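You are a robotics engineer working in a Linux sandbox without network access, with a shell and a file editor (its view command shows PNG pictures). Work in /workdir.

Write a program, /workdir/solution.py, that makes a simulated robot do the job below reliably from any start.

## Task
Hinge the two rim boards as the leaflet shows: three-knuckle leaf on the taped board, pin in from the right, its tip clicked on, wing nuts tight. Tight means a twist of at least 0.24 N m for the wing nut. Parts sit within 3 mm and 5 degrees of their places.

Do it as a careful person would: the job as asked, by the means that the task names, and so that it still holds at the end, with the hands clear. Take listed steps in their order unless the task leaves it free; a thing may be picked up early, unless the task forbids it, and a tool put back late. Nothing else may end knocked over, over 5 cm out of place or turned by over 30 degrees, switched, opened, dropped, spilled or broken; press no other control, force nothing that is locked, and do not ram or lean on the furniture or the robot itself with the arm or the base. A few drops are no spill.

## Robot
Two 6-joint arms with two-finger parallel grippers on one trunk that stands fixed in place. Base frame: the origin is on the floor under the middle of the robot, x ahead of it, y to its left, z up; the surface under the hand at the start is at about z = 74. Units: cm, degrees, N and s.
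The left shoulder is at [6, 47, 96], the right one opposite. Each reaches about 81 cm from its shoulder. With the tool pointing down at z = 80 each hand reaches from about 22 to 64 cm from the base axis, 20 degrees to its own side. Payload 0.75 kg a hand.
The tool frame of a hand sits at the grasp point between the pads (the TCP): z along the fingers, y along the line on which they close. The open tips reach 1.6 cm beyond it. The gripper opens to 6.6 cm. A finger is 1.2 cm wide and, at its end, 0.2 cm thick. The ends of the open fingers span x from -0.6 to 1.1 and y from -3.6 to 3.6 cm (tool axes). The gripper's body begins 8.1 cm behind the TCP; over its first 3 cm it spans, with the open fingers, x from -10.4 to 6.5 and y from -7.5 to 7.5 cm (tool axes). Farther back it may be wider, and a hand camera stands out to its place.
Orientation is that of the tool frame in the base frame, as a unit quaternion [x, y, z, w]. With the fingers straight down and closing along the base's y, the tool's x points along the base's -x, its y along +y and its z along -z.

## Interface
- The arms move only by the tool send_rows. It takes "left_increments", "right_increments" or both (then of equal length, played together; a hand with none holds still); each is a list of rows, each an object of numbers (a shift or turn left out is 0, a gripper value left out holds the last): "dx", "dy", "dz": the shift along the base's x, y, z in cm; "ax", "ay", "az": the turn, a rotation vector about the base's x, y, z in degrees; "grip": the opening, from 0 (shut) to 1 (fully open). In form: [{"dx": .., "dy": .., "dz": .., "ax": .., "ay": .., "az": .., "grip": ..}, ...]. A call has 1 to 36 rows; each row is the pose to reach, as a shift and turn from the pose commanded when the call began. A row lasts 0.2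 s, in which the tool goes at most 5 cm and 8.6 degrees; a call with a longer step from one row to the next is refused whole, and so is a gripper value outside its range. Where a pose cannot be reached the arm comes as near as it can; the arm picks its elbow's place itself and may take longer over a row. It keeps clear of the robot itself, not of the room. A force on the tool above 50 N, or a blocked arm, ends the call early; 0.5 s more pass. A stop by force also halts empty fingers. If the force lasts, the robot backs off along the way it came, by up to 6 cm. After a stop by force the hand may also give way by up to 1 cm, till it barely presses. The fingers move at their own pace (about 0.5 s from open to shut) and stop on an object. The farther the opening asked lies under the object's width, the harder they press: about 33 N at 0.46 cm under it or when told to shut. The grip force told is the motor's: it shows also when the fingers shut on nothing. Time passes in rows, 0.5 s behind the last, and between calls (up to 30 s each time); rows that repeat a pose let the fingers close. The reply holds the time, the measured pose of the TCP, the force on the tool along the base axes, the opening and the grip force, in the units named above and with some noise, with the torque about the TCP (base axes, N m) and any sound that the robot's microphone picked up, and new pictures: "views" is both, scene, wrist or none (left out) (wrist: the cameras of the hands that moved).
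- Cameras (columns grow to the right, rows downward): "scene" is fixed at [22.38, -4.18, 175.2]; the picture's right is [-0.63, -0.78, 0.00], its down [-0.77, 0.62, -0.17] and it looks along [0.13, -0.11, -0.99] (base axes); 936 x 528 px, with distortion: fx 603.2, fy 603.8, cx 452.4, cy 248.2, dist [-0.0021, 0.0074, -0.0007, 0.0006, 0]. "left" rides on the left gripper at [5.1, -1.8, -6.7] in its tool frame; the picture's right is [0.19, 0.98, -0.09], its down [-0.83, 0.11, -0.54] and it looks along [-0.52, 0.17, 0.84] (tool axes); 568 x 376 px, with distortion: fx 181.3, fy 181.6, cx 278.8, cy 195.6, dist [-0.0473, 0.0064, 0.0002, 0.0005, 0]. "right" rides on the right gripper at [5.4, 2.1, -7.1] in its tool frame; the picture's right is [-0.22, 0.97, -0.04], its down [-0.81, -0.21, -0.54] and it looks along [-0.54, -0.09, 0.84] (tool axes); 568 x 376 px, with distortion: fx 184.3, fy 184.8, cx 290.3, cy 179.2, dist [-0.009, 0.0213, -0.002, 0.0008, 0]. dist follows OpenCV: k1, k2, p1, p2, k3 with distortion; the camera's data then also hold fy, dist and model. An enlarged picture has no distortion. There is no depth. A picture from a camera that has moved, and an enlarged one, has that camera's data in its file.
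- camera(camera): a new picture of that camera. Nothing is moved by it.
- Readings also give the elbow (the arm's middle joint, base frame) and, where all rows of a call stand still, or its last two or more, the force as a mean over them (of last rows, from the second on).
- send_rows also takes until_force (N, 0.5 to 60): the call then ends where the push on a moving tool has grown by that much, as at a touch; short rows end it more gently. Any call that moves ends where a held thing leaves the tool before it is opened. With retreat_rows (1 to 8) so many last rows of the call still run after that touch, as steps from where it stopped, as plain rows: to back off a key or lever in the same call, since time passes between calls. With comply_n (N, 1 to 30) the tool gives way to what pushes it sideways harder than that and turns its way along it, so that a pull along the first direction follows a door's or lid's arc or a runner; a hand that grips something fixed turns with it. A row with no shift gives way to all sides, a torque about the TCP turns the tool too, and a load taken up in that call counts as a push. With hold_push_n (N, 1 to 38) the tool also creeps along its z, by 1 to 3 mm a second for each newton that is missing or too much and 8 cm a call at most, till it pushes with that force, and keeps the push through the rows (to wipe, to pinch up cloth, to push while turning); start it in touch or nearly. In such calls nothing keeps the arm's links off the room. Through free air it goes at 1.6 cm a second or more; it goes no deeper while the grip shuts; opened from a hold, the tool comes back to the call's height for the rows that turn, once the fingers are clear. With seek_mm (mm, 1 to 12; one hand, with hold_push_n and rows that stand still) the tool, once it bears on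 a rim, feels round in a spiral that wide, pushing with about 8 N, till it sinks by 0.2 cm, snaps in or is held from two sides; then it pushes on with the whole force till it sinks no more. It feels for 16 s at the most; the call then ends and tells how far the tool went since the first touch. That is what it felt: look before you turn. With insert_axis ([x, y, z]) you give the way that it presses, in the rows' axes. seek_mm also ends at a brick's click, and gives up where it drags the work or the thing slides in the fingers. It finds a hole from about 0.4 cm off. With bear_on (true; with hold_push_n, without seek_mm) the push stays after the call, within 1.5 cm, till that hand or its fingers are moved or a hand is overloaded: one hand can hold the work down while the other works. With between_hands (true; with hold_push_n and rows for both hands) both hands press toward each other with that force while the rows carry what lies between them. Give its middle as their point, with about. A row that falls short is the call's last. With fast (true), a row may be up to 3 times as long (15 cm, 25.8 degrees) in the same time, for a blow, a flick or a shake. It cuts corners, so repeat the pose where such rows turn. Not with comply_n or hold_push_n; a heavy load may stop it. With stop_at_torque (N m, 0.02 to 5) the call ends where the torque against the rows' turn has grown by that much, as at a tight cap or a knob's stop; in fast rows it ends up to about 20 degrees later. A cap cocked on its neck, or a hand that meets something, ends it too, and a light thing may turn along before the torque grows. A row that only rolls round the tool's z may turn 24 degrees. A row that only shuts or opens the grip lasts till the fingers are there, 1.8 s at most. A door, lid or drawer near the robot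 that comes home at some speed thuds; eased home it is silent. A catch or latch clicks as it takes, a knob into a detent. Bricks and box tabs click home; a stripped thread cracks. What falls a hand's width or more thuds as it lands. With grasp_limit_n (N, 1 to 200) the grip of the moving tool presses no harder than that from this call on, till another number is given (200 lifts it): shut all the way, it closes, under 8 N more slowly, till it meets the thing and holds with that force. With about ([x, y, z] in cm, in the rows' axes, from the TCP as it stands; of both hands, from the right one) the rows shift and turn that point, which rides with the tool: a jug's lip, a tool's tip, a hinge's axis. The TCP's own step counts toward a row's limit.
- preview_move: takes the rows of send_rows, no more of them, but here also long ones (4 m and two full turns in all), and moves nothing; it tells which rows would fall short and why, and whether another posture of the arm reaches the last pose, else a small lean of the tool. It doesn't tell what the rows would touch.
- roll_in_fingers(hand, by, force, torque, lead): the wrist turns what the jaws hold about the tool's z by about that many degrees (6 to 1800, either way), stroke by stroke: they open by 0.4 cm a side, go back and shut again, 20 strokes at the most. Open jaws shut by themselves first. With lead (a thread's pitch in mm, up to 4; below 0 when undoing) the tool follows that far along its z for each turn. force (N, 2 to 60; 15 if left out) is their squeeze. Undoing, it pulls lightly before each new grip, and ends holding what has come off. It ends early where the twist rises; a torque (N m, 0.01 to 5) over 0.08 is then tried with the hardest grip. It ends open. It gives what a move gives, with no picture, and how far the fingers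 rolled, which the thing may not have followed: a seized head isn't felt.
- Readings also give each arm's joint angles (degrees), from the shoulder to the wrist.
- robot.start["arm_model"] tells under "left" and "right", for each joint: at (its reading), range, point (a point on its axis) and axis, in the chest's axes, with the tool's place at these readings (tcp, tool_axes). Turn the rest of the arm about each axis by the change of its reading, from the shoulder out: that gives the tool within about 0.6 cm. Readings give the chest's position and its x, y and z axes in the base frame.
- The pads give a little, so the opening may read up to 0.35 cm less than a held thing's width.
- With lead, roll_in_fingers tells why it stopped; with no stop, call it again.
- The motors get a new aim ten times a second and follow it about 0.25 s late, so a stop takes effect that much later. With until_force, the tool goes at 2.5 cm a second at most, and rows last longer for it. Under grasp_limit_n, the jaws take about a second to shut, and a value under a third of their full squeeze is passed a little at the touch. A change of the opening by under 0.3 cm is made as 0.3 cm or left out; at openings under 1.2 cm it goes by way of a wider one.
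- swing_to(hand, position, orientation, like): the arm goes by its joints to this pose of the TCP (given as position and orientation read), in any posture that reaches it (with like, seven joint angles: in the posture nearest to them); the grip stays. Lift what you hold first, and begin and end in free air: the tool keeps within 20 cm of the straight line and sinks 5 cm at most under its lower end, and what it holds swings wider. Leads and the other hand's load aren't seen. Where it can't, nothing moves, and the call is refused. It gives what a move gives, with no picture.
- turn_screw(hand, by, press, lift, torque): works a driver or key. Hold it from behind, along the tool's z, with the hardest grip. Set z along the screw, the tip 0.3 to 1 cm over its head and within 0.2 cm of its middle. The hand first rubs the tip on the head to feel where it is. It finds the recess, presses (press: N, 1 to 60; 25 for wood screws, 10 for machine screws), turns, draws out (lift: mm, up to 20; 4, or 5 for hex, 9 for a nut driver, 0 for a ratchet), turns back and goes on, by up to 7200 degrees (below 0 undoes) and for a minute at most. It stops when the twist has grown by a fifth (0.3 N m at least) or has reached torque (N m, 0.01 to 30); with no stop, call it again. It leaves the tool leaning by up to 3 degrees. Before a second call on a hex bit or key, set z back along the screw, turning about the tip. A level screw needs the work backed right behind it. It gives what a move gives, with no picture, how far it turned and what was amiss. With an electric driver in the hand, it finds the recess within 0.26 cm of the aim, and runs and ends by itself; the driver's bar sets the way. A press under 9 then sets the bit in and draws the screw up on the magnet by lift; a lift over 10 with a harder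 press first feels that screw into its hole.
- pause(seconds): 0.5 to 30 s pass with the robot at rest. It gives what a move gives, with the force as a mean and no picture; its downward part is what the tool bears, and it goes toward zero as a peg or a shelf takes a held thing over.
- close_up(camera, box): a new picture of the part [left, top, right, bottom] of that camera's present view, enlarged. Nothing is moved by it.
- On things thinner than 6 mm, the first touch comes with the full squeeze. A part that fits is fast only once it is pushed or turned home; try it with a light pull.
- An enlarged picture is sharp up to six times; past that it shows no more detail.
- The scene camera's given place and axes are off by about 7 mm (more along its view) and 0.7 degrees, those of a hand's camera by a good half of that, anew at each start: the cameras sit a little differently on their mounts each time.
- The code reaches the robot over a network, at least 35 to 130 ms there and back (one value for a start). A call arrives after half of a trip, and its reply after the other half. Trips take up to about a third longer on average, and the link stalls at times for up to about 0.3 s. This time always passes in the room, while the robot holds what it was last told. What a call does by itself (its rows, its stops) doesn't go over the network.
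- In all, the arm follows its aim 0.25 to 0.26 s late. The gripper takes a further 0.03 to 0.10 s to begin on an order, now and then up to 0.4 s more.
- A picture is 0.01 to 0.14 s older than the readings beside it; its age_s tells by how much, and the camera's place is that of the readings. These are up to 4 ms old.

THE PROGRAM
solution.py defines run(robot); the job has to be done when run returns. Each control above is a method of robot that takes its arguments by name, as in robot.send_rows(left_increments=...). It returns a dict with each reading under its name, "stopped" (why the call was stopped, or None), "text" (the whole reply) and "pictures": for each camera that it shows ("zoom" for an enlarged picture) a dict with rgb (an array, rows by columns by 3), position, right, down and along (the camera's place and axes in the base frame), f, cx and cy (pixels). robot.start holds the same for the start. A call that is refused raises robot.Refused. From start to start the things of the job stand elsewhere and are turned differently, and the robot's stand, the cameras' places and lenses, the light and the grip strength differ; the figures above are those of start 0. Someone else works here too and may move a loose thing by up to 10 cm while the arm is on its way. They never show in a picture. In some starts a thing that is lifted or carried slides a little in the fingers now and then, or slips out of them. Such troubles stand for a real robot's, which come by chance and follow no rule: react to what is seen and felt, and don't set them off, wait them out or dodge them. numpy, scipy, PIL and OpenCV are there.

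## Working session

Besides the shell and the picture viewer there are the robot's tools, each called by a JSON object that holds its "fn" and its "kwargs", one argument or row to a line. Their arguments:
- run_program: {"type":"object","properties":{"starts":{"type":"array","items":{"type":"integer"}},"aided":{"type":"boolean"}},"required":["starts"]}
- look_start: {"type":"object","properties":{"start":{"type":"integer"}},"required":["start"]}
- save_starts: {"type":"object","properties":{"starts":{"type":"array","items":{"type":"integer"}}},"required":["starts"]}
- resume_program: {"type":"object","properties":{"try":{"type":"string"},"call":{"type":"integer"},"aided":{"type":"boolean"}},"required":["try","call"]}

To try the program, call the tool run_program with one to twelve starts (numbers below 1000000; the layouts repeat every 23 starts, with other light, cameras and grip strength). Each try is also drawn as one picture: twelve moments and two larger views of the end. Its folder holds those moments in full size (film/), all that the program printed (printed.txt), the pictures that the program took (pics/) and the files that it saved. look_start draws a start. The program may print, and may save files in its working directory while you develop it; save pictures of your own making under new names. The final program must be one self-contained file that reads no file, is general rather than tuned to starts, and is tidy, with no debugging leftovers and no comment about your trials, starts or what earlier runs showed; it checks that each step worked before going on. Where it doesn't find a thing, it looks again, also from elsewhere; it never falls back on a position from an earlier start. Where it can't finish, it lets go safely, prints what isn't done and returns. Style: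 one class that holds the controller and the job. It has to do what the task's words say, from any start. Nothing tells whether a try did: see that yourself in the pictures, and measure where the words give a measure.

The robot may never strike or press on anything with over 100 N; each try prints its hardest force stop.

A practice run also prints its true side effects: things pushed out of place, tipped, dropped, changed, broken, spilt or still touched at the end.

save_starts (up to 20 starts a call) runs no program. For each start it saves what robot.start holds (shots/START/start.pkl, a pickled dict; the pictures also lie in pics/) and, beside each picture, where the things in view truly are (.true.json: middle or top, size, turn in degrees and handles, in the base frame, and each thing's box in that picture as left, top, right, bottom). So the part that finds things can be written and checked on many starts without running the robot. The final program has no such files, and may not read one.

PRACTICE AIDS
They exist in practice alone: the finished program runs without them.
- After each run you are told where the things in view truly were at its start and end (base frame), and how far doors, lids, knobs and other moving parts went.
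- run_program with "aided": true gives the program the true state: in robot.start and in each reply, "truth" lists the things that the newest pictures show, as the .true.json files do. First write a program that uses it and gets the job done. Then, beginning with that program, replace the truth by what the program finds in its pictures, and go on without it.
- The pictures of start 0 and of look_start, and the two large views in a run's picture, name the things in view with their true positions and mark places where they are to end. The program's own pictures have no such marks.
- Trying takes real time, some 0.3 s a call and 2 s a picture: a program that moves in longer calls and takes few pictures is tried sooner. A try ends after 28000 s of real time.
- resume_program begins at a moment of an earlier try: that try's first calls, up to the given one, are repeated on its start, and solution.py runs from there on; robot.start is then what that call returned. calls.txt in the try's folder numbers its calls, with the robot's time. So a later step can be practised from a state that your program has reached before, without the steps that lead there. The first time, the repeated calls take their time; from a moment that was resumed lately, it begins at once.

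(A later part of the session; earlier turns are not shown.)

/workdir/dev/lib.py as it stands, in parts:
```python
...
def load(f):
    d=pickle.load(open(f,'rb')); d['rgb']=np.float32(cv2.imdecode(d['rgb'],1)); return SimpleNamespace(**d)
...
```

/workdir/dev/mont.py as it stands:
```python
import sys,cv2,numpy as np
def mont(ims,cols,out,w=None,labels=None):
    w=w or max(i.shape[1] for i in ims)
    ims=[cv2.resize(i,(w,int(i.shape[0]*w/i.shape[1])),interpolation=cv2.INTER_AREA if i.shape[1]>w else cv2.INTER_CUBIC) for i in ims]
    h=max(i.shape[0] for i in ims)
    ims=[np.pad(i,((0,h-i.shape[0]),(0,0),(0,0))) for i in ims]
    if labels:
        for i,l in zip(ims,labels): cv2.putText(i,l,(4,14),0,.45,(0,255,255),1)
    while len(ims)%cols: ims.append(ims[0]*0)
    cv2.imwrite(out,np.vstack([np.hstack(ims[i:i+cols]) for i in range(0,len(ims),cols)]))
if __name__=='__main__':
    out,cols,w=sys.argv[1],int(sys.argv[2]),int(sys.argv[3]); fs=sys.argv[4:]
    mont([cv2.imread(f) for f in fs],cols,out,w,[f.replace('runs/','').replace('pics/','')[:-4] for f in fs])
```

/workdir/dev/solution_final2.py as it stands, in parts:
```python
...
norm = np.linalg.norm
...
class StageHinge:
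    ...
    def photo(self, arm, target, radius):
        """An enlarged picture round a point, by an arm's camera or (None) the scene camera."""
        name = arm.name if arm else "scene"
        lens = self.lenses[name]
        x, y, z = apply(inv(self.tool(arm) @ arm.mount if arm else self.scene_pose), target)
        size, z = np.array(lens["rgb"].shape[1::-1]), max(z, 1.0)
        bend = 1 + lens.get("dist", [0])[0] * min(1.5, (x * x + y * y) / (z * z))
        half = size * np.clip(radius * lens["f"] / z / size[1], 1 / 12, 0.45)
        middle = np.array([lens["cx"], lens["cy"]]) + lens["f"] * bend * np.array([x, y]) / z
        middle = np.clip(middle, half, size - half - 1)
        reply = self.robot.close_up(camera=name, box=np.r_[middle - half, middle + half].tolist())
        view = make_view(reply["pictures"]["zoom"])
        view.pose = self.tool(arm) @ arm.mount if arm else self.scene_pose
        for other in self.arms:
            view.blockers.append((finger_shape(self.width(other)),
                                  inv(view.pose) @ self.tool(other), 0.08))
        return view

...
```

{"fn": "run_program", "kwargs": {
  "starts": [283,284,285,286,287,288,289,290,291,292,294,305]
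}}

```text
start 283: the program ran to its end; ended at 2609 s after 1391 calls; force stops 1, the hardest at 50 N; side effects: none; picture: runs/072_start283/film.png
truly, at the start (base frame, cm): three-knuckle stage hinge leaf middle [42.7, 21.1, 76.4], turned 87.0 degrees; two-knuckle stage hinge leaf middle [52.9, 22.5, 76.4], turned 102.0 degrees; ball-head pin middle [33.4, 2.8, 75.3], turned 48.0 degrees; pin tip middle [31.8, 20.8, 74.7], turned 94.0 degrees; wing nut middle [43.8, -6.4, 74.5], turned -24.0 degrees; wing nut middle [60.4, -8.2, 74.5], turned -112.0 degrees; wing nut middle [53.3, -3.7, 74.5], turned -39.0 degrees; wing nut middle [44.8, -12.7, 74.5], turned -171.0 degrees; cross screwdriver middle [41.4, 31.2, 75.3], turned 11.0 degrees; cross-head screw middle [35.3, 37.0, 75.8], turned -44.0 degrees; leaf rest middle [48.0, 21.9, 74.7], turned -78.0 degrees; cross-head screw middle [37.8, 39.6, 75.8], turned -44.0 degrees; cross-head screw middle [40.2, 42.1, 75.8], turned -44.0 degrees; screw block middle [39.0, 40.9, 74.8], turned -44.0 degrees; cross-head screw middle [42.7, 44.7, 75.8], turned -44.0 degrees; pin rest middle [33.5, 2.6, 74.8], turned -42.0 degrees
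truly, at the end (base frame, cm): three-knuckle stage hinge leaf middle [52.3, 6.0, 78.4], turned -81.0 degrees; two-knuckle stage hinge leaf middle [48.0, 5.2, 78.4], turned -80.0 degrees; ball-head pin middle [50.2, 5.3, 78.5], turned 9.0 degrees; pin tip middle [49.2, 11.0, 78.5], turned -169.0 degrees; wing nut middle [46.3, 7.8, 78.8], turned -67.0 degrees; wing nut middle [47.3, 2.1, 78.8], turned -71.0 degrees; wing nut middle [53.0, 9.0, 78.8], turned -8.0 degrees; wing nut middle [54.1, 3.3, 78.8], turned 1.0 degrees; wedge middle [31.0, 52.7, 74.7], turned 1.0 degrees; cross-head screw middle [37.8, 39.6, 75.8], turned -44.0 degrees; cross-head screw middle [35.3, 37.0, 75.8], turned -44.0 degrees; cross-head screw middle [40.2, 42.1, 75.8], turned -44.0 degrees; screw block middle [39.0, 40.9, 74.8], turned -44.0 degrees; cross-head screw middle [42.7, 44.7, 75.8], turned -44.0 degrees; cross screwdriver middle [41.4, 31.2, 75.3], turned 11.0 degrees; eye hook middle [20.8, 67.1, 76.0], turned -44.0 degrees

start 284: the program ran to its end; ended at 2257 s after 1177 calls; force stops 0; side effects: none; picture: runs/072_start284/film.png
truly, at the start (base frame, cm): three-knuckle stage hinge leaf middle [35.0, 25.6, 77.1], turned -102.0 degrees; two-knuckle stage hinge leaf middle [46.4, 25.2, 77.1], turned 76.0 degrees; ball-head pin middle [32.2, 0.8, 76.1], turned -14.0 degrees; pin tip middle [28.1, -8.3, 75.4], turned 118.0 degrees; wing nut middle [47.3, -10.9, 75.3], turned -45.0 degrees; wing nut middle [33.3, -8.9, 75.3], turned -75.0 degrees; wing nut middle [41.9, -5.3, 75.5], turned -168.0 degrees; wing nut middle [40.6, -10.9, 75.3], turned -20.0 degrees; pin rest middle [32.1, 0.6, 75.6], turned -104.0 degrees; leaf rest middle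 [40.3, 25.1, 75.5], turned -96.0 degrees; cross screwdriver middle [44.3, 34.1, 76.1], turned 0.0 degrees; cross-head screw middle [36.0, 42.6, 76.6], turned -98.0 degrees; screw block middle [41.1, 41.9, 75.6], turned -98.0 degrees
truly, at the end (base frame, cm): three-knuckle stage hinge leaf middle [49.3, 4.7, 79.1], turned -83.0 degrees; two-knuckle stage hinge leaf middle [45.0, 4.1, 79.1], turned -82.0 degrees; ball-head pin middle [47.1, 4.1, 79.2], turned -172.0 degrees; pin tip middle [46.4, 9.9, 79.3], turned -173.0 degrees; wing nut middle [50.8, 2.0, 79.5], turned -90.0 degrees; wing nut middle [43.4, 6.7, 79.5], turned -167.0 degrees; wing nut middle [44.2, 1.1, 79.5], turned -108.0 degrees; wing nut middle [50.1, 7.6, 79.5], turned -142.0 degrees; cross-head screw middle [36.0, 42.6, 76.6], turned -98.0 degrees; wedge middle [32.1, 50.9, 75.5], turned 19.0 degrees; cross-head screw middle [39.4, 42.2, 76.6], turned -98.0 degrees; cross-head screw middle [42.8, 41.7, 76.6], turned -98.0 degrees; screw block middle [41.1, 41.9, 75.6], turned -98.0 degrees; cross-head screw middle [46.1, 41.3, 76.6], turned -98.0 degrees; cross screwdriver middle [44.3, 34.1, 76.1], turned 0.0 degrees; eye hook middle [22.7, 70.4, 76.8], turned -112.0 degrees

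start 285: the program ran to its end; ended at 2700 s after 1451 calls; force stops 0; side effects: none; picture: runs/072_start285/film.png
truly, at the start (base frame, cm): three-knuckle stage hinge leaf middle [41.5, 27.0, 76.5], turned -70.0 degrees; two-knuckle stage hinge leaf middle [55.0, 27.4, 76.5], turned -149.0 degrees; ball-head pin middle [36.8, 1.5, 75.5], turned -161.0 degrees; pin tip middle [34.2, 17.6, 74.8], turned 178.0 degrees; wing nut middle [44.7, -3.6, 74.6], turned 170.0 degrees; wing nut middle [47.6, -9.0, 74.6], turned 120.0 degrees; wing nut middle [59.6, -10.0, 74.6], turned 112.0 degrees; wing nut middle [66.0, -13.7, 74.6], turned 104.0 degrees; pin rest middle [37.0, 1.3, 75.0], turned -71.0 degrees; leaf rest middle [48.0, 27.4, 74.8], turned -93.0 degrees; cross screwdriver middle [46.9, 37.4, 75.6], turned 6.0 degrees; cross-head screw middle [48.2, 46.2, 76.1], turned -80.0 degrees; cross-head screw middle [52.0, 46.9, 76.1], turned -80.0 degrees; wedge middle [35.4, 51.5, 74.9], turned 12.0 degrees; screw block middle [53.9, 47.2, 75.1], turned -80.0 degrees; cross-head screw middle [55.8, 47.5, 76.1], turned -80.0 degrees
truly, at the end (base frame, cm): three-knuckle stage hinge leaf middle [56.3, 7.3, 78.7], turned -89.0 degrees; two-knuckle stage hinge leaf middle [51.6, 7.0, 78.7], turned -88.0 degrees; ball-head pin middle [53.9, 6.9, 78.8], turned -178.0 degrees; pin tip middle [53.8, 12.9, 78.8], turned -177.0 degrees; wing nut middle [50.5, 3.9, 79.2], turned -175.0 degrees; wing nut middle [57.7, 4.2, 79.2], turned -163.0 degrees; wing nut middle [57.4, 10.3, 79.2], turned 167.0 degrees; wing nut middle [50.3, 10.0, 79.2], turned 47.0 degrees; wedge middle [35.4, 51.5, 74.9], turned 12.0 degrees; cross-head screw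 middle [48.2, 46.2, 76.1], turned -80.0 degrees; cross screwdriver middle [46.9, 37.4, 75.6], turned 6.0 degrees; eye hook middle [33.6, 67.8, 76.4], turned -54.0 degrees; cross-head screw middle [52.0, 46.9, 76.1], turned -80.0 degrees; screw block middle [53.9, 47.2, 75.1], turned -80.0 degrees; cross-head screw middle [55.8, 47.5, 76.1], turned -80.0 degrees; leaf rest middle [48.0, 27.4, 74.8], turned -93.0 degrees

start 286: the program ran to its end; ended at 2694 s after 1291 calls; force stops 0; side effects: none; picture: runs/072_start286/film.png
truly, at the start (base frame, cm): three-knuckle stage hinge leaf middle [29.7, 20.9, 76.7], turned 1.0 degrees; two-knuckle stage hinge leaf middle [41.6, 19.0, 76.7], turned 61.0 degrees; ball-head pin middle [31.4, -6.1, 75.6], turned -13.0 degrees; pin tip middle [30.1, 4.1, 74.8], turned -66.0 degrees; wing nut middle [38.7, -4.6, 74.7], turned 126.0 degrees; wing nut middle [41.6, -15.4, 74.7], turned -167.0 degrees; wing nut middle [43.9, -4.0, 74.7], turned 129.0 degrees; wing nut middle [56.4, -13.0, 74.7], turned -39.0 degrees; leaf rest middle [35.6, 20.3, 75.0], turned -100.0 degrees; cross screwdriver middle [39.8, 36.6, 75.5], turned 2.0 degrees; pin rest middle [31.3, -6.3, 75.0], turned -103.0 degrees; cross-head screw middle [34.7, 42.9, 76.0], turned -78.0 degrees; cross-head screw middle [38.2, 43.6, 76.0], turned -78.0 degrees; cross-head screw middle [41.6, 44.3, 76.0], turned -78.0 degrees; screw block middle [39.9, 44.0, 75.0], turned -78.0 degrees; cross-head screw middle [45.1, 45.0, 76.0], turned -78.0 degrees
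truly, at the end (base frame, cm): three-knuckle stage hinge leaf middle [49.3, 6.9, 78.9], turned -82.0 degrees; two-knuckle stage hinge leaf middle [44.6, 6.1, 78.9], turned -81.0 degrees; ball-head pin middle [47.0, 6.2, 79.0], turned -171.0 degrees; pin tip middle [46.1, 12.4, 79.0], turned -172.0 degrees; wing nut middle [43.9, 2.8, 79.4], turned 146.0 degrees; wing nut middle [51.1, 3.9, 79.4], turned 139.0 degrees; wing nut middle [42.9, 8.9, 79.4], turned 89.0 degrees; wing nut middle [50.1, 10.1, 79.4], turned 100.0 degrees; cross-head screw middle [34.7, 42.9, 76.0], turned -78.0 degrees; cross-head screw middle [38.2, 43.6, 76.0], turned -78.0 degrees; wedge middle [23.7, 56.0, 74.9], turned -2.0 degrees; cross-head screw middle [41.6, 44.3, 76.0], turned -78.0 degrees; screw block middle [39.9, 44.0, 75.0], turned -78.0 degrees; cross screwdriver middle [39.8, 36.6, 75.5], turned 2.0 degrees; cross-head screw middle [45.1, 45.0, 76.0], turned -78.0 degrees; eye hook middle [22.5, 71.6, 76.2], turned -103.0 degrees

start 287: the program ran to its end; ended at 2338 s after 1315 calls; force stops 1, the hardest at 50 N; side effects: none; picture: runs/072_start287/film.png
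truly, at the start (base frame, cm): three-knuckle stage hinge leaf middle [42.8, 12.8, 76.5], turned 101.0 degrees; two-knuckle stage hinge leaf middle [52.8, 20.3, 76.5], turned -63.0 degrees; ball-head pin middle [32.2, -12.2, 75.5], turned -176.0 degrees; pin tip middle [33.6, 4.6, 74.9], turned -140.0 degrees; wing nut middle [39.1, -9.4, 74.6], turned 30.0 degrees; wing nut middle [47.7, -19.7, 74.6], turned -180.0 degrees; wing nut middle [54.3, -13.9, 74.6], turned 160.0 degrees; wing nut middle [43.4, -17.1, 74.6], turned -89.0 degrees; leaf rest middle [48.0, 16.4, 74.8], turned -55.0 degrees; pin rest middle [32.3, -12.4, 74.9], turned -86.0 degrees; cross screwdriver middle [48.0, 30.3, 75.5], turned -6.0 degrees
truly, at the end (base frame, cm): three-knuckle stage hinge leaf middle [55.1, -0.8, 78.7], turned -95.0 degrees; two-knuckle stage hinge leaf middle [50.5, -0.6, 78.7], turned -95.0 degrees; ball-head pin middle [52.8, -1.0, 78.8], turned 175.0 degrees; pin tip middle [53.3, 5.0, 78.8], turned -5.0 degrees; wing nut middle [49.5, 2.5, 79.1], turned -125.0 degrees; wing nut middle [49.0, -3.6, 79.1], turned 139.0 degrees; wing nut middle [56.2, -4.0, 79.1], turned 149.0 degrees; wing nut middle [56.6, 2.1, 79.1], turned -117.0 degrees; wedge middle [43.5, 44.5, 74.8], turned -29.0 degrees; eye hook middle [39.3, 67.2, 76.2], turned -79.0 degrees; cross screwdriver middle [48.0, 30.3, 75.5], turned -6.0 degrees; cross-head screw middle [53.1, 39.0, 76.0], turned -84.0 degrees; cross-head screw middle [56.8, 39.4, 76.0], turned -84.0 degrees; screw block middle [58.6, 39.6, 75.0], turned -84.0 degrees; cross-head screw middle [60.5, 39.8, 76.0], turned -84.0 degrees; pin rest middle [32.3, -12.4, 74.9], turned -86.0 degrees

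start 288: the program ran to its end; ended at 2431 s after 1399 calls; force stops 0; side effects: none; picture: runs/072_start288/film.png
truly, at the start (base frame, cm): three-knuckle stage hinge leaf middle [55.6, 16.9, 77.2], turned -131.0 degrees; two-knuckle stage hinge leaf middle [67.2, 16.4, 77.2], turned 83.0 degrees; ball-head pin middle [37.4, -13.0, 76.2], turned -6.0 degrees; pin tip middle [46.0, 7.1, 75.6], turned -65.0 degrees; wing nut middle [49.1, -16.9, 75.4], turned -118.0 degrees; wing nut middle [41.7, -24.3, 75.4], turned -6.0 degrees; wing nut middle [56.0, -14.1, 75.4], turned 40.0 degrees; wing nut middle [60.1, -30.0, 75.4], turned -174.0 degrees; pin rest middle [37.6, -13.6, 75.7], turned -148.0 degrees; cross screwdriver middle [57.6, 26.1, 76.2], turned -11.0 degrees; leaf rest middle [62.0, 16.3, 75.6], turned -93.0 degrees; cross-head screw middle [60.5, 33.0, 76.7], turned -114.0 degrees; screw block middle [58.9, 33.7, 75.7], turned -114.0 degrees; wedge middle [48.5, 43.4, 75.6], turned 21.0 degrees; cross-head screw middle [63.7, 31.6, 76.7], turned -114.0 degrees
truly, at the end (base frame, cm): three-knuckle stage hinge leaf middle [57.5, -5.3, 79.3], turned -99.0 degrees; two-knuckle stage hinge leaf middle [53.2, -4.6, 79.3], turned -99.0 degrees; ball-head pin middle [55.3, -5.3, 79.4], turned 171.0 degrees; pin tip middle [56.2, 0.5, 79.4], turned -10.0 degrees; wing nut middle [51.5, -7.4, 79.7], turned -73.0 degrees; wing nut middle [52.4, -1.6, 79.7], turned -86.0 degrees; wing nut middle [58.3, -8.4, 79.7], turned -119.0 degrees; wing nut middle [59.2, -2.6, 79.7], turned -89.0 degrees; wedge middle [48.5, 43.4, 75.6], turned 21.0 degrees; eye hook middle [53.0, 66.7, 76.9], turned -72.0 degrees; screw block middle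 [58.9, 33.7, 75.7], turned -114.0 degrees; pin rest middle [37.6, -13.6, 75.7], turned -148.0 degrees; cross-head screw middle [60.5, 33.0, 76.7], turned -114.0 degrees; cross screwdriver middle [57.6, 26.1, 76.2], turned -11.0 degrees; cross-head screw middle [63.7, 31.6, 76.7], turned -114.0 degrees

start 289: the program ran to its end; ended at 2047 s after 1101 calls; force stops 1, the hardest at 50 N; side effects: none; picture: runs/072_start289/film.png
truly, at the start (base frame, cm): three-knuckle stage hinge leaf middle [42.5, 23.4, 75.6], turned 150.0 degrees; two-knuckle stage hinge leaf middle [53.1, 22.2, 75.6], turned 126.0 degrees; ball-head pin middle [28.6, -0.1, 74.5], turned -6.0 degrees; pin tip middle [34.2, 15.4, 73.8], turned -32.0 degrees; wing nut middle [31.8, -10.9, 73.7], turned -165.0 degrees; wing nut middle [32.1, -17.5, 73.7], turned 22.0 degrees; wing nut middle [58.4, -10.2, 73.7], turned 66.0 degrees; wing nut middle [40.7, -22.3, 73.7], turned 104.0 degrees; pin rest middle [28.6, -0.3, 74.0], turned -96.0 degrees; leaf rest middle [47.9, 22.3, 74.0], turned -96.0 degrees; cross screwdriver middle [49.2, 32.2, 74.6], turned -8.0 degrees; cross-head screw middle [46.3, 41.0, 75.0], turned -89.0 degrees; cross-head screw middle [49.7, 41.0, 75.0], turned -89.0 degrees; cross-head screw middle [53.1, 41.1, 75.0], turned -89.0 degrees; screw block middle [51.4, 41.1, 74.1], turned -89.0 degrees; cross-head screw middle [56.4, 41.1, 75.0], turned -89.0 degrees
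truly, at the end (base frame, cm): three-knuckle stage hinge leaf middle [49.8, -0.2, 77.4], turned -99.0 degrees; two-knuckle stage hinge leaf middle [45.8, 0.3, 77.4], turned -99.0 degrees; ball-head pin middle [47.8, -0.2, 77.4], turned 171.0 degrees; pin tip middle [48.6, 5.2, 77.4], turned 170.0 degrees; wing nut middle [45.0, 3.2, 77.8], turned 171.0 degrees; wing nut middle [51.3, 2.3, 77.8], turned 67.0 degrees; wing nut middle [44.3, -2.2, 77.8], turned -53.0 degrees; wing nut middle [50.6, -3.1, 77.8], turned -33.0 degrees; cross-head screw middle [46.3, 41.0, 75.0], turned -89.0 degrees; wedge middle [45.4, 51.6, 73.9], turned -8.0 degrees; cross-head screw middle [49.7, 41.0, 75.0], turned -89.0 degrees; screw block middle [51.4, 41.1, 74.1], turned -89.0 degrees; eye hook middle [38.6, 69.3, 75.2], turned -128.0 degrees; cross screwdriver middle [49.2, 32.2, 74.6], turned -8.0 degrees; cross-head screw middle [53.1, 41.1, 75.0], turned -89.0 degrees; cross-head screw middle [56.4, 41.1, 75.0], turned -89.0 degrees

start 290: the program ran to its end; ended at 2247 s after 1269 calls; force stops 0; side effects: none; picture: runs/072_start290/film.png
truly, at the start (base frame, cm): three-knuckle stage hinge leaf middle [41.7, 23.0, 77.0], turned -45.0 degrees; two-knuckle stage hinge leaf middle [52.6, 25.4, 77.0], turned -66.0 degrees; ball-head pin middle [32.0, -8.8, 75.9], turned -172.0 degrees; pin tip middle [29.7, 6.2, 75.3], turned -151.0 degrees; wing nut middle [36.8, -0.7, 75.0], turned 55.0 degrees; wing nut middle [41.3, -17.4, 75.0], turned 75.0 degrees; wing nut middle [57.4, -9.2, 75.0], turned 166.0 degrees; wing nut middle [47.1, -12.4, 75.0], turned -123.0 degrees; pin rest middle [32.2, -9.1, 75.4], turned -82.0 degrees; leaf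 rest middle [47.4, 24.0, 75.3], turned -77.0 degrees; cross screwdriver middle [42.2, 33.3, 76.0], turned 9.0 degrees; cross-head screw middle [43.3, 44.9, 76.5], turned -97.0 degrees; cross-head screw middle [47.1, 44.4, 76.5], turned -97.0 degrees; wedge middle [31.7, 47.9, 75.3], turned 22.0 degrees; cross-head screw middle [50.9, 43.9, 76.5], turned -97.0 degrees; screw block middle [49.0, 44.1, 75.4], turned -97.0 degrees
truly, at the end (base frame, cm): three-knuckle stage hinge leaf middle [52.9, 4.4, 79.1], turned -86.0 degrees; two-knuckle stage hinge leaf middle [48.5, 4.0, 79.1], turned -85.0 degrees; ball-head pin middle [50.7, 3.9, 79.1], turned 5.0 degrees; pin tip middle [50.3, 9.8, 79.1], turned 1.0 degrees; wing nut middle [54.5, 1.5, 79.5], turned 46.0 degrees; wing nut middle [46.9, 6.8, 79.5], turned -106.0 degrees; wing nut middle [53.9, 7.5, 79.5], turned -117.0 degrees; wing nut middle [47.5, 0.8, 79.5], turned -141.0 degrees; wedge middle [31.7, 47.9, 75.3], turned 22.0 degrees; eye hook middle [29.7, 59.6, 76.8], turned -57.0 degrees; cross-head screw middle [43.3, 44.9, 76.5], turned -97.0 degrees; cross-head screw middle [47.1, 44.4, 76.5], turned -97.0 degrees; cross screwdriver middle [42.2, 33.3, 76.0], turned 9.0 degrees; screw block middle [49.0, 44.1, 75.4], turned -97.0 degrees; cross-head screw middle [50.9, 43.9, 76.5], turned -97.0 degrees; cross-head screw middle [54.7, 43.4, 76.5], turned -97.0 degrees

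start 291: the program ran to its end; ended at 2337 s after 1346 calls; force stops 1, the hardest at 50 N; side effects: none; picture: runs/072_start291/film.png
truly, at the start (base frame, cm): three-knuckle stage hinge leaf middle [37.7, 30.5, 76.5], turned -173.0 degrees; two-knuckle stage hinge leaf middle [50.6, 31.5, 76.5], turned 79.0 degrees; ball-head pin middle [32.1, 9.8, 75.6], turned -17.0 degrees; pin tip middle [28.9, 20.8, 74.8], turned -105.0 degrees; wing nut middle [39.4, -3.5, 74.7], turned 165.0 degrees; wing nut middle [34.0, -2.5, 74.7], turned 171.0 degrees; wing nut middle [44.9, -1.5, 74.7], turned -127.0 degrees; wing nut middle [47.6, -8.7, 74.7], turned -17.0 degrees; cross screwdriver middle [42.6, 40.7, 75.5], turned 1.0 degrees; leaf rest middle [44.8, 30.8, 74.9], turned -92.0 degrees; cross-head screw middle [40.5, 50.0, 75.9], turned -89.0 degrees; cross-head screw middle [43.9, 50.0, 75.9], turned -89.0 degrees; screw block middle [45.5, 50.1, 75.0], turned -89.0 degrees; pin rest middle [32.0, 9.5, 75.0], turned -107.0 degrees; wedge middle [34.1, 61.3, 74.8], turned -6.0 degrees; eye hook middle [28.3, 69.3, 76.1], turned -95.0 degrees
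truly, at the end (base frame, cm): three-knuckle stage hinge leaf middle [52.4, 13.5, 78.7], turned -85.0 degrees; two-knuckle stage hinge leaf middle [48.0, 13.1, 78.7], turned -85.0 degrees; ball-head pin middle [50.2, 13.0, 78.7], turned 5.0 degrees; pin tip middle [49.7, 18.9, 78.7], turned 177.0 degrees; wing nut middle [53.4, 16.5, 79.1], turned 152.0 degrees; wing nut middle [53.9, 10.6, 79.1], turned 154.0 degrees; wing nut middle [47.0, 10.0, 79.1], turned 155.0 degrees; wing nut middle [46.4, 15.9, 79.1], turned -14.0 degrees; cross-head screw middle [40.5, 50.0, 75.9], turned -89.0 degrees; cross screwdriver middle [42.6, 40.7, 75.5], turned 1.0 degrees; cross-head screw middle [43.9, 50.0, 75.9], turned -89.0 degrees; wedge middle [34.1, 61.3, 74.8], turned -6.0 degrees; screw block middle [45.5, 50.1, 75.0], turned -89.0 degrees; cross-head screw middle [47.2, 50.1, 75.9], turned -89.0 degrees; eye hook middle [28.3, 69.3, 76.1], turned -95.0 degrees; cross-head screw middle [50.5, 50.2, 75.9], turned -89.0 degrees

start 292: the program ran to its end; ended at 2191 s after 1330 calls; force stops 0; side effects: none; picture: runs/072_start292/film.png
truly, at the start (base frame, cm): three-knuckle stage hinge leaf middle [46.8, 13.5, 76.4], turned 95.0 degrees; two-knuckle stage hinge leaf middle [60.4, 11.8, 76.4], turned -77.0 degrees; ball-head pin middle [29.8, -19.4, 75.5], turned -10.0 degrees; pin tip middle [38.9, -6.8, 74.7], turned 169.0 degrees; wing nut middle [36.7, -18.3, 74.5], turned -164.0 degrees; wing nut middle [46.0, -34.1, 74.5], turned -23.0 degrees; wing nut middle [48.5, -20.4, 74.5], turned 51.0 degrees; wing nut middle [43.9, -25.1, 74.5], turned -4.0 degrees; pin rest middle [29.7, -19.7, 74.9], turned -100.0 degrees;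 leaf rest middle [53.6, 12.6, 74.7], turned -102.0 degrees; cross screwdriver middle [47.9, 24.3, 75.3], turned -12.0 degrees
truly, at the end (base frame, cm): three-knuckle stage hinge leaf middle [54.2, -9.5, 78.7], turned -100.0 degrees; two-knuckle stage hinge leaf middle [49.5, -8.7, 78.7], turned -100.0 degrees; ball-head pin middle [51.8, -9.4, 78.8], turned -10.0 degrees; pin tip middle [52.9, -3.2, 78.8], turned 169.0 degrees; wing nut middle [48.8, -5.4, 79.2], turned 93.0 degrees; wing nut middle [56.0, -6.6, 79.2], turned 102.0 degrees; wing nut middle [47.7, -11.5, 79.2], turned 146.0 degrees; wing nut middle [54.9, -12.7, 79.2], turned 148.0 degrees; wedge middle [43.5, 37.5, 74.7], turned -27.0 degrees; eye hook middle [50.2, 52.9, 76.0], turned -73.0 degrees; pin rest middle [29.8, -19.7, 74.9], turned -99.0 degrees; cross screwdriver middle [47.9, 24.3, 75.3], turned -12.0 degrees; hanger block middle [64.3, 59.3, 78.1], turned 170.0 degrees

start 294: the program ran to its end; ended at 2551 s after 1420 calls; force stops 0; side effects: none; picture: runs/072_start294/film.png
truly, at the start (base frame, cm): three-knuckle stage hinge leaf middle [48.9, 5.2, 77.1], turned -155.0 degrees; two-knuckle stage hinge leaf middle [60.1, 1.8, 77.1], turned -144.0 degrees; ball-head pin middle [35.4, -15.4, 76.2], turned 21.0 degrees; pin tip middle [35.0, -7.5, 75.6], turned 119.0 degrees; wing nut middle [49.3, -23.7, 75.4], turned 172.0 degrees; wing nut middle [32.8, -27.7, 75.4], turned -42.0 degrees; wing nut middle [46.0, -19.0, 75.4], turned 149.0 degrees; wing nut middle [47.5, -33.8, 75.4], turned 91.0 degrees; pin rest middle [35.4, -15.7, 75.7], turned -69.0 degrees; leaf rest middle [55.0, 3.6, 75.6], turned -109.0 degrees; cross screwdriver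 middle [53.8, 16.9, 76.4], turned -20.0 degrees; cross-head screw middle [51.1, 28.8, 76.8], turned -114.0 degrees; cross-head screw middle [54.5, 27.3, 76.8], turned -114.0 degrees; cross-head screw middle [57.9, 25.8, 76.8], turned -114.0 degrees; screw block middle [56.2, 26.5, 75.8], turned -114.0 degrees; cross-head screw middle [61.3, 24.3, 76.8], turned -114.0 degrees
truly, at the end (base frame, cm): three-knuckle stage hinge leaf middle [51.7, -11.5, 79.1], turned -103.0 degrees; two-knuckle stage hinge leaf middle [47.6, -10.6, 79.1], turned -103.0 degrees; ball-head pin middle [49.6, -11.3, 79.2], turned -13.0 degrees; pin tip middle [50.8, -5.9, 79.2], turned -12.0 degrees; wing nut middle [45.9, -13.1, 79.5], turned -102.0 degrees; wing nut middle [52.3, -14.5, 79.5], turned -99.0 degrees; wing nut middle [47.1, -7.6, 79.5], turned -93.0 degrees; wing nut middle [53.5, -9.0, 79.5], turned -113.0 degrees; wedge middle [48.3, 42.9, 75.7], turned -39.0 degrees; eye hook middle [50.5, 57.4, 77.1], turned -107.0 degrees; cross-head screw middle [51.1, 28.8, 76.8], turned -114.0 degrees; pin rest middle [35.5, -15.7, 75.7], turned -68.0 degrees; cross-head screw middle [54.5, 27.3, 76.8], turned -114.0 degrees; screw block middle [56.2, 26.5, 75.8], turned -114.0 degrees; cross-head screw middle [57.9, 25.8, 76.8], turned -114.0 degrees; hanger block middle [64.2, 59.0, 79.4], turned -148.0 degrees

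start 305: the program ran to its end; ended at 2279 s after 1366 calls; force stops 0; side effects: none; picture: runs/072_start305/film.png
truly, at the start (base frame, cm): three-knuckle stage hinge leaf middle [55.7, 19.6, 77.3], turned 22.0 degrees; two-knuckle stage hinge leaf middle [65.4, 9.7, 77.3], turned -78.0 degrees; ball-head pin middle [38.6, 1.9, 76.3], turned -10.0 degrees; pin tip middle [53.6, 7.2, 75.7], turned 131.0 degrees; wing nut middle [50.5, -14.8, 75.4], turned 139.0 degrees; wing nut middle [41.6, -22.1, 75.4], turned 169.0 degrees; wing nut middle [52.9, -19.9, 75.4], turned -121.0 degrees; wing nut middle [55.3, -24.3, 75.4], turned -74.0 degrees; pin rest middle [38.4, 2.1, 75.7], turned -148.0 degrees; leaflet middle [80.0, -17.7, 88.8], turned -129.0 degrees
truly, at the end (base frame, cm): three-knuckle stage hinge leaf middle [57.2, -7.1, 79.4], turned -125.0 degrees; two-knuckle stage hinge leaf middle [53.5, -4.5, 79.4], turned -125.0 degrees; ball-head pin middle [55.2, -6.1, 79.5], turned -35.0 degrees; pin tip middle [58.6, -1.3, 79.5], turned 143.0 degrees; wing nut middle [56.5, -10.3, 79.9], turned -51.0 degrees; wing nut middle [60.0, -5.5, 79.9], turned -62.0 degrees; wing nut middle [50.8, -6.3, 79.9], turned -63.0 degrees; wing nut middle [54.3, -1.4, 79.9], turned -49.0 degrees
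```

```bash
cd /workdir && wc -c runs/072_*/printed.txt | tail -13; cat runs/072_*/printed.txt | sort | uniq -c | head; cmp solution.py runs/072_start305/solution.py && echo same; python3 dev/mont.py dev/a.jpg 4 380 $(for d in runs/072_*; do ls $d/pics/*_zoom.png | awk -F/ '{print $NF+0, $0}' | sort -n | tail -3 | head -1 | cut -d' ' -f2; done); tail -1 runs/072_start291/calls.txt
```

```text
0 runs/072_start283/printed.txt
0 runs/072_start284/printed.txt
0 runs/072_start285/printed.txt
0 runs/072_start286/printed.txt
0 runs/072_start287/printed.txt
0 runs/072_start288/printed.txt
0 runs/072_start289/printed.txt
0 runs/072_start290/printed.txt
0 runs/072_start291/printed.txt
0 runs/072_start292/printed.txt
0 runs/072_start294/printed.txt
0 runs/072_start305/printed.txt
0 total
same
1346 2337.3 s send_rows
```

View /workdir/dev/a.jpg

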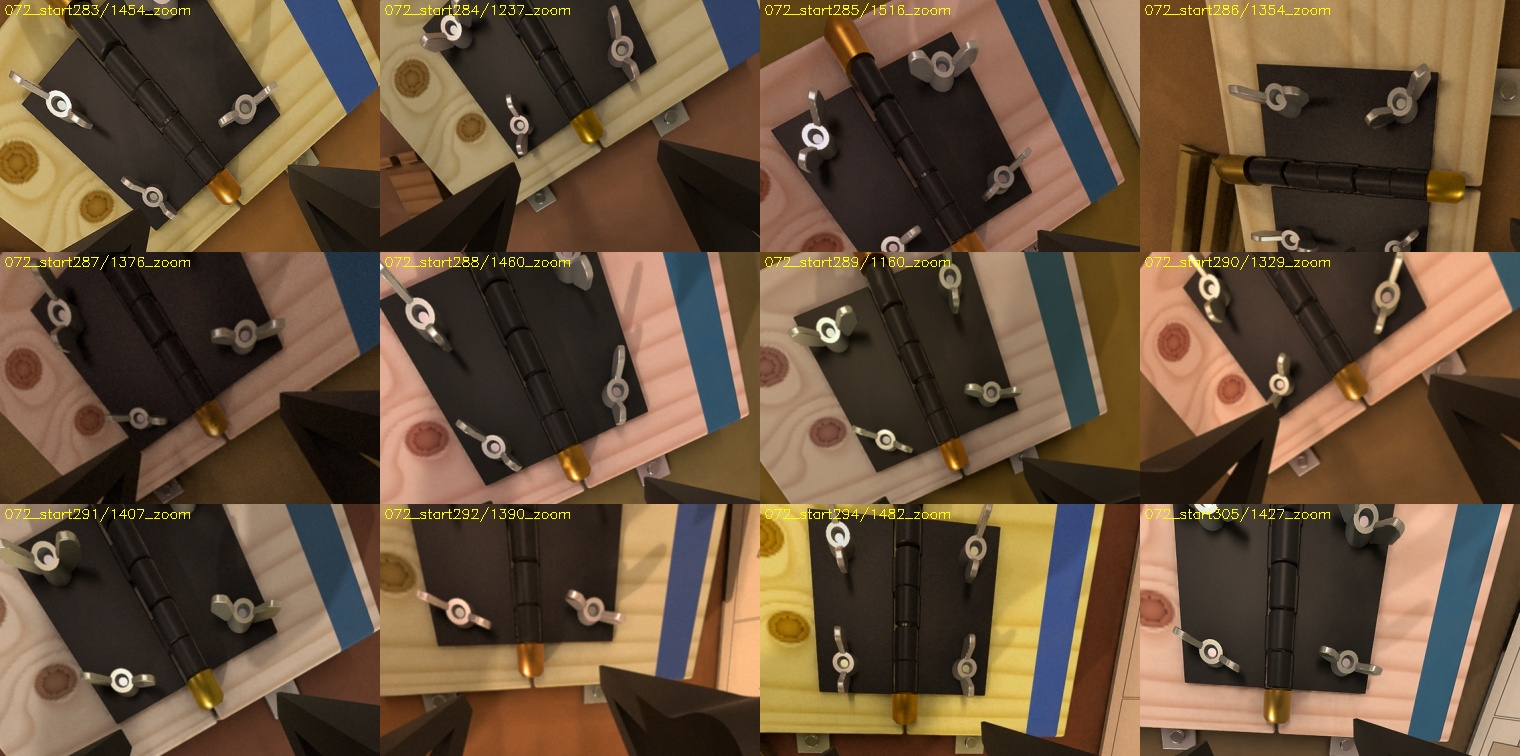

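```bash
cd /workdir && python3 - <<'E'
import glob,json,os,cv2,numpy as np
tips={283:(49.2,11,78.5),284:(46.4,9.9,79.3),285:(53.8,12.9,78.8),286:(46.1,12.4,79),287:(53.3,5,78.8),288:(56.2,.5,79.4),289:(48.6,5.2,77.4),290:(50.3,9.8,79.1),291:(49.7,18.9,78.7),292:(52.9,-3.2,78.8),294:(50.8,-5.9,79.2),305:(58.6,-1.3,79.5)}
tiles=[]
for s,t in tips.items():
    fs=sorted(glob.glob(f'runs/072_start{s}/pics/*_zoom.json'),key=lambda f:int(os.path.basename(f).split('_')[0]))
    best=None
    for f in fs[-55:]:
        j=json.load(open(f)); d=np.array(t)-j['position']; z=d@j['along']
        if z<1: continue
        u,v=j['cx']+j['f']*(d@j['right'])/z, j['cy']+j['f']*(d@j['down'])/z; r=j['f']*2.6/z
        im=cv2.imread(f[:-4]+'png'); h,w=im.shape[:2]
        if not(.6*r<u<w-.6*r and .6*r<v<h-.6*r): continue
        c=cv2.warpAffine(im,np.array([[125/r,0,125-u*125/r],[0,125/r,125-v*125/r]]),(250,250),flags=cv2.INTER_CUBIC)
        m=c[100:150,100:150].reshape(-1,3).mean(0); sc=r*(m[2]-m[0]>35)*(-d[2]/np.linalg.norm(d))**2
        if best is None or sc>best[0]: best=(sc,c,f)
    c=best[1]; cv2.putText(c,f'{s}',(4,16),0,.6,(0,255,255),2); tiles.append(c)
    ks=''.join('c' if 'close_up' in l else 's' for l in open(f'runs/072_start{s}/calls.txt'))
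    import re; print(s,'searches',len(re.findall('c{6,}',ks)),end='; ')
cv2.imwrite('dev/a.jpg',np.vstack([np.hstack(tiles[i:i+6]) for i in (0,6)]))
E
```

```text
283 searches 1; 284 searches 1; 285 searches 2; 286 searches 1; 287 searches 1; 288 searches 1; 289 searches 1; 290 searches 1; 291 searches 1; 292 searches 1; 294 searches 1; 305 searches 1; 
```

View /workdir/dev/a.jpg

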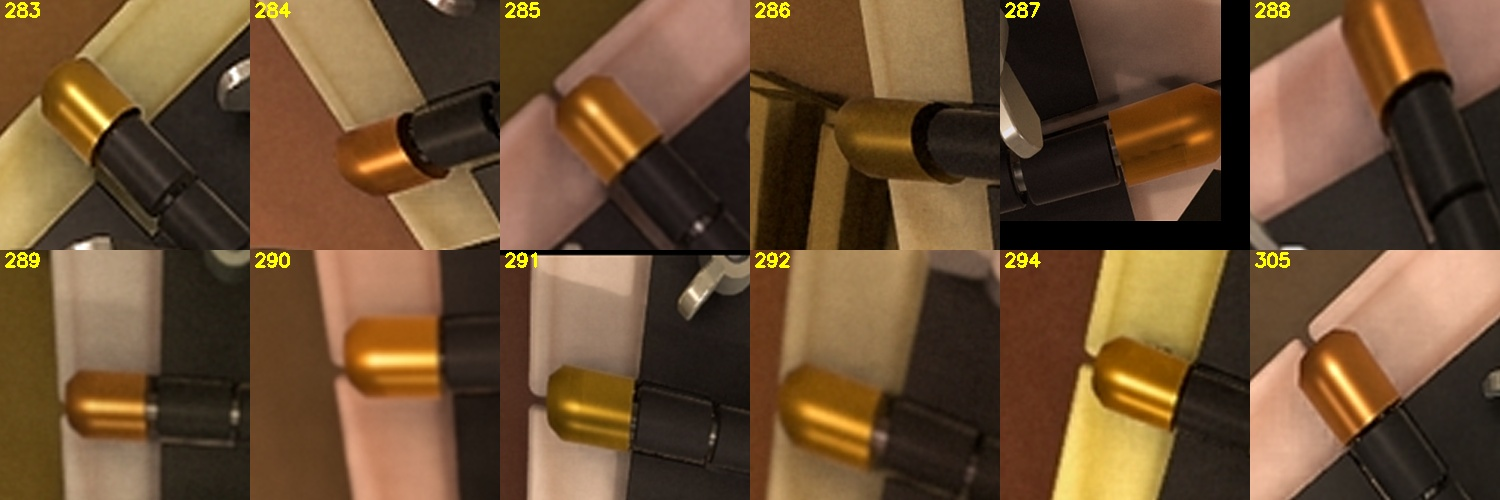

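```bash
cd /workdir && cmp solution.py runs/072_start283/solution.py && echo "identical to tested file"; sed -n 1,22p solution.py; grep -nE "^class |^def run|print\(" solution.py; grep -niE "trial|debug|todo|earlier run|start [0-9]|layout|imwrite|np\.save|np\.load|open\(" solution.py; grep -nE "^(TIGHT|FIRM)" solution.py; tail -4 solution.py
```

```text
identical to tested file
"""Fit a loose-pin stage hinge to two boards: leaves, pin, tip and four wing nuts.

Lengths are in cm, angles in degrees, poses are 4x4 matrices. The parts are found by
fitting the outlines of their models to the edges in the pictures.
"""
from contextlib import suppress
from itertools import product
from types import SimpleNamespace

import cv2
import numpy as np
from scipy.optimize import least_squares
from scipy.spatial import ConvexHull
from scipy.spatial.transform import Rotation

# ---------------------------------------------------------------- poses

HANDS = ("left", "right")
UP = np.array([0.0, 0.0, 1.0])
inv = np.linalg.inv
norm = np.linalg.norm

592:def footprint(points):
599:    planes, under = planes @ inv(pose), footprint(apply(pose, corners))
614:class StageHinge:
1154:        return any(lookup(grown(footprint(points), 0.4), middle) for points in outlines)
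1167:            clutter &= ~grown(footprint(apply(thing.pose, corners_of(shape))),
2164:            print(f"Stopped: {error}.")
2165:            print("Not done:", "; ".join(name for name, _ in self.agenda()[self.done:]))
2171:                print(f"The {arm.name} hand could not be taken clear: {error}.")
2174:def run(robot):
155:TIGHT, FIRM = 0.6, 0.45


def run(robot):
    StageHinge(robot).run()
```

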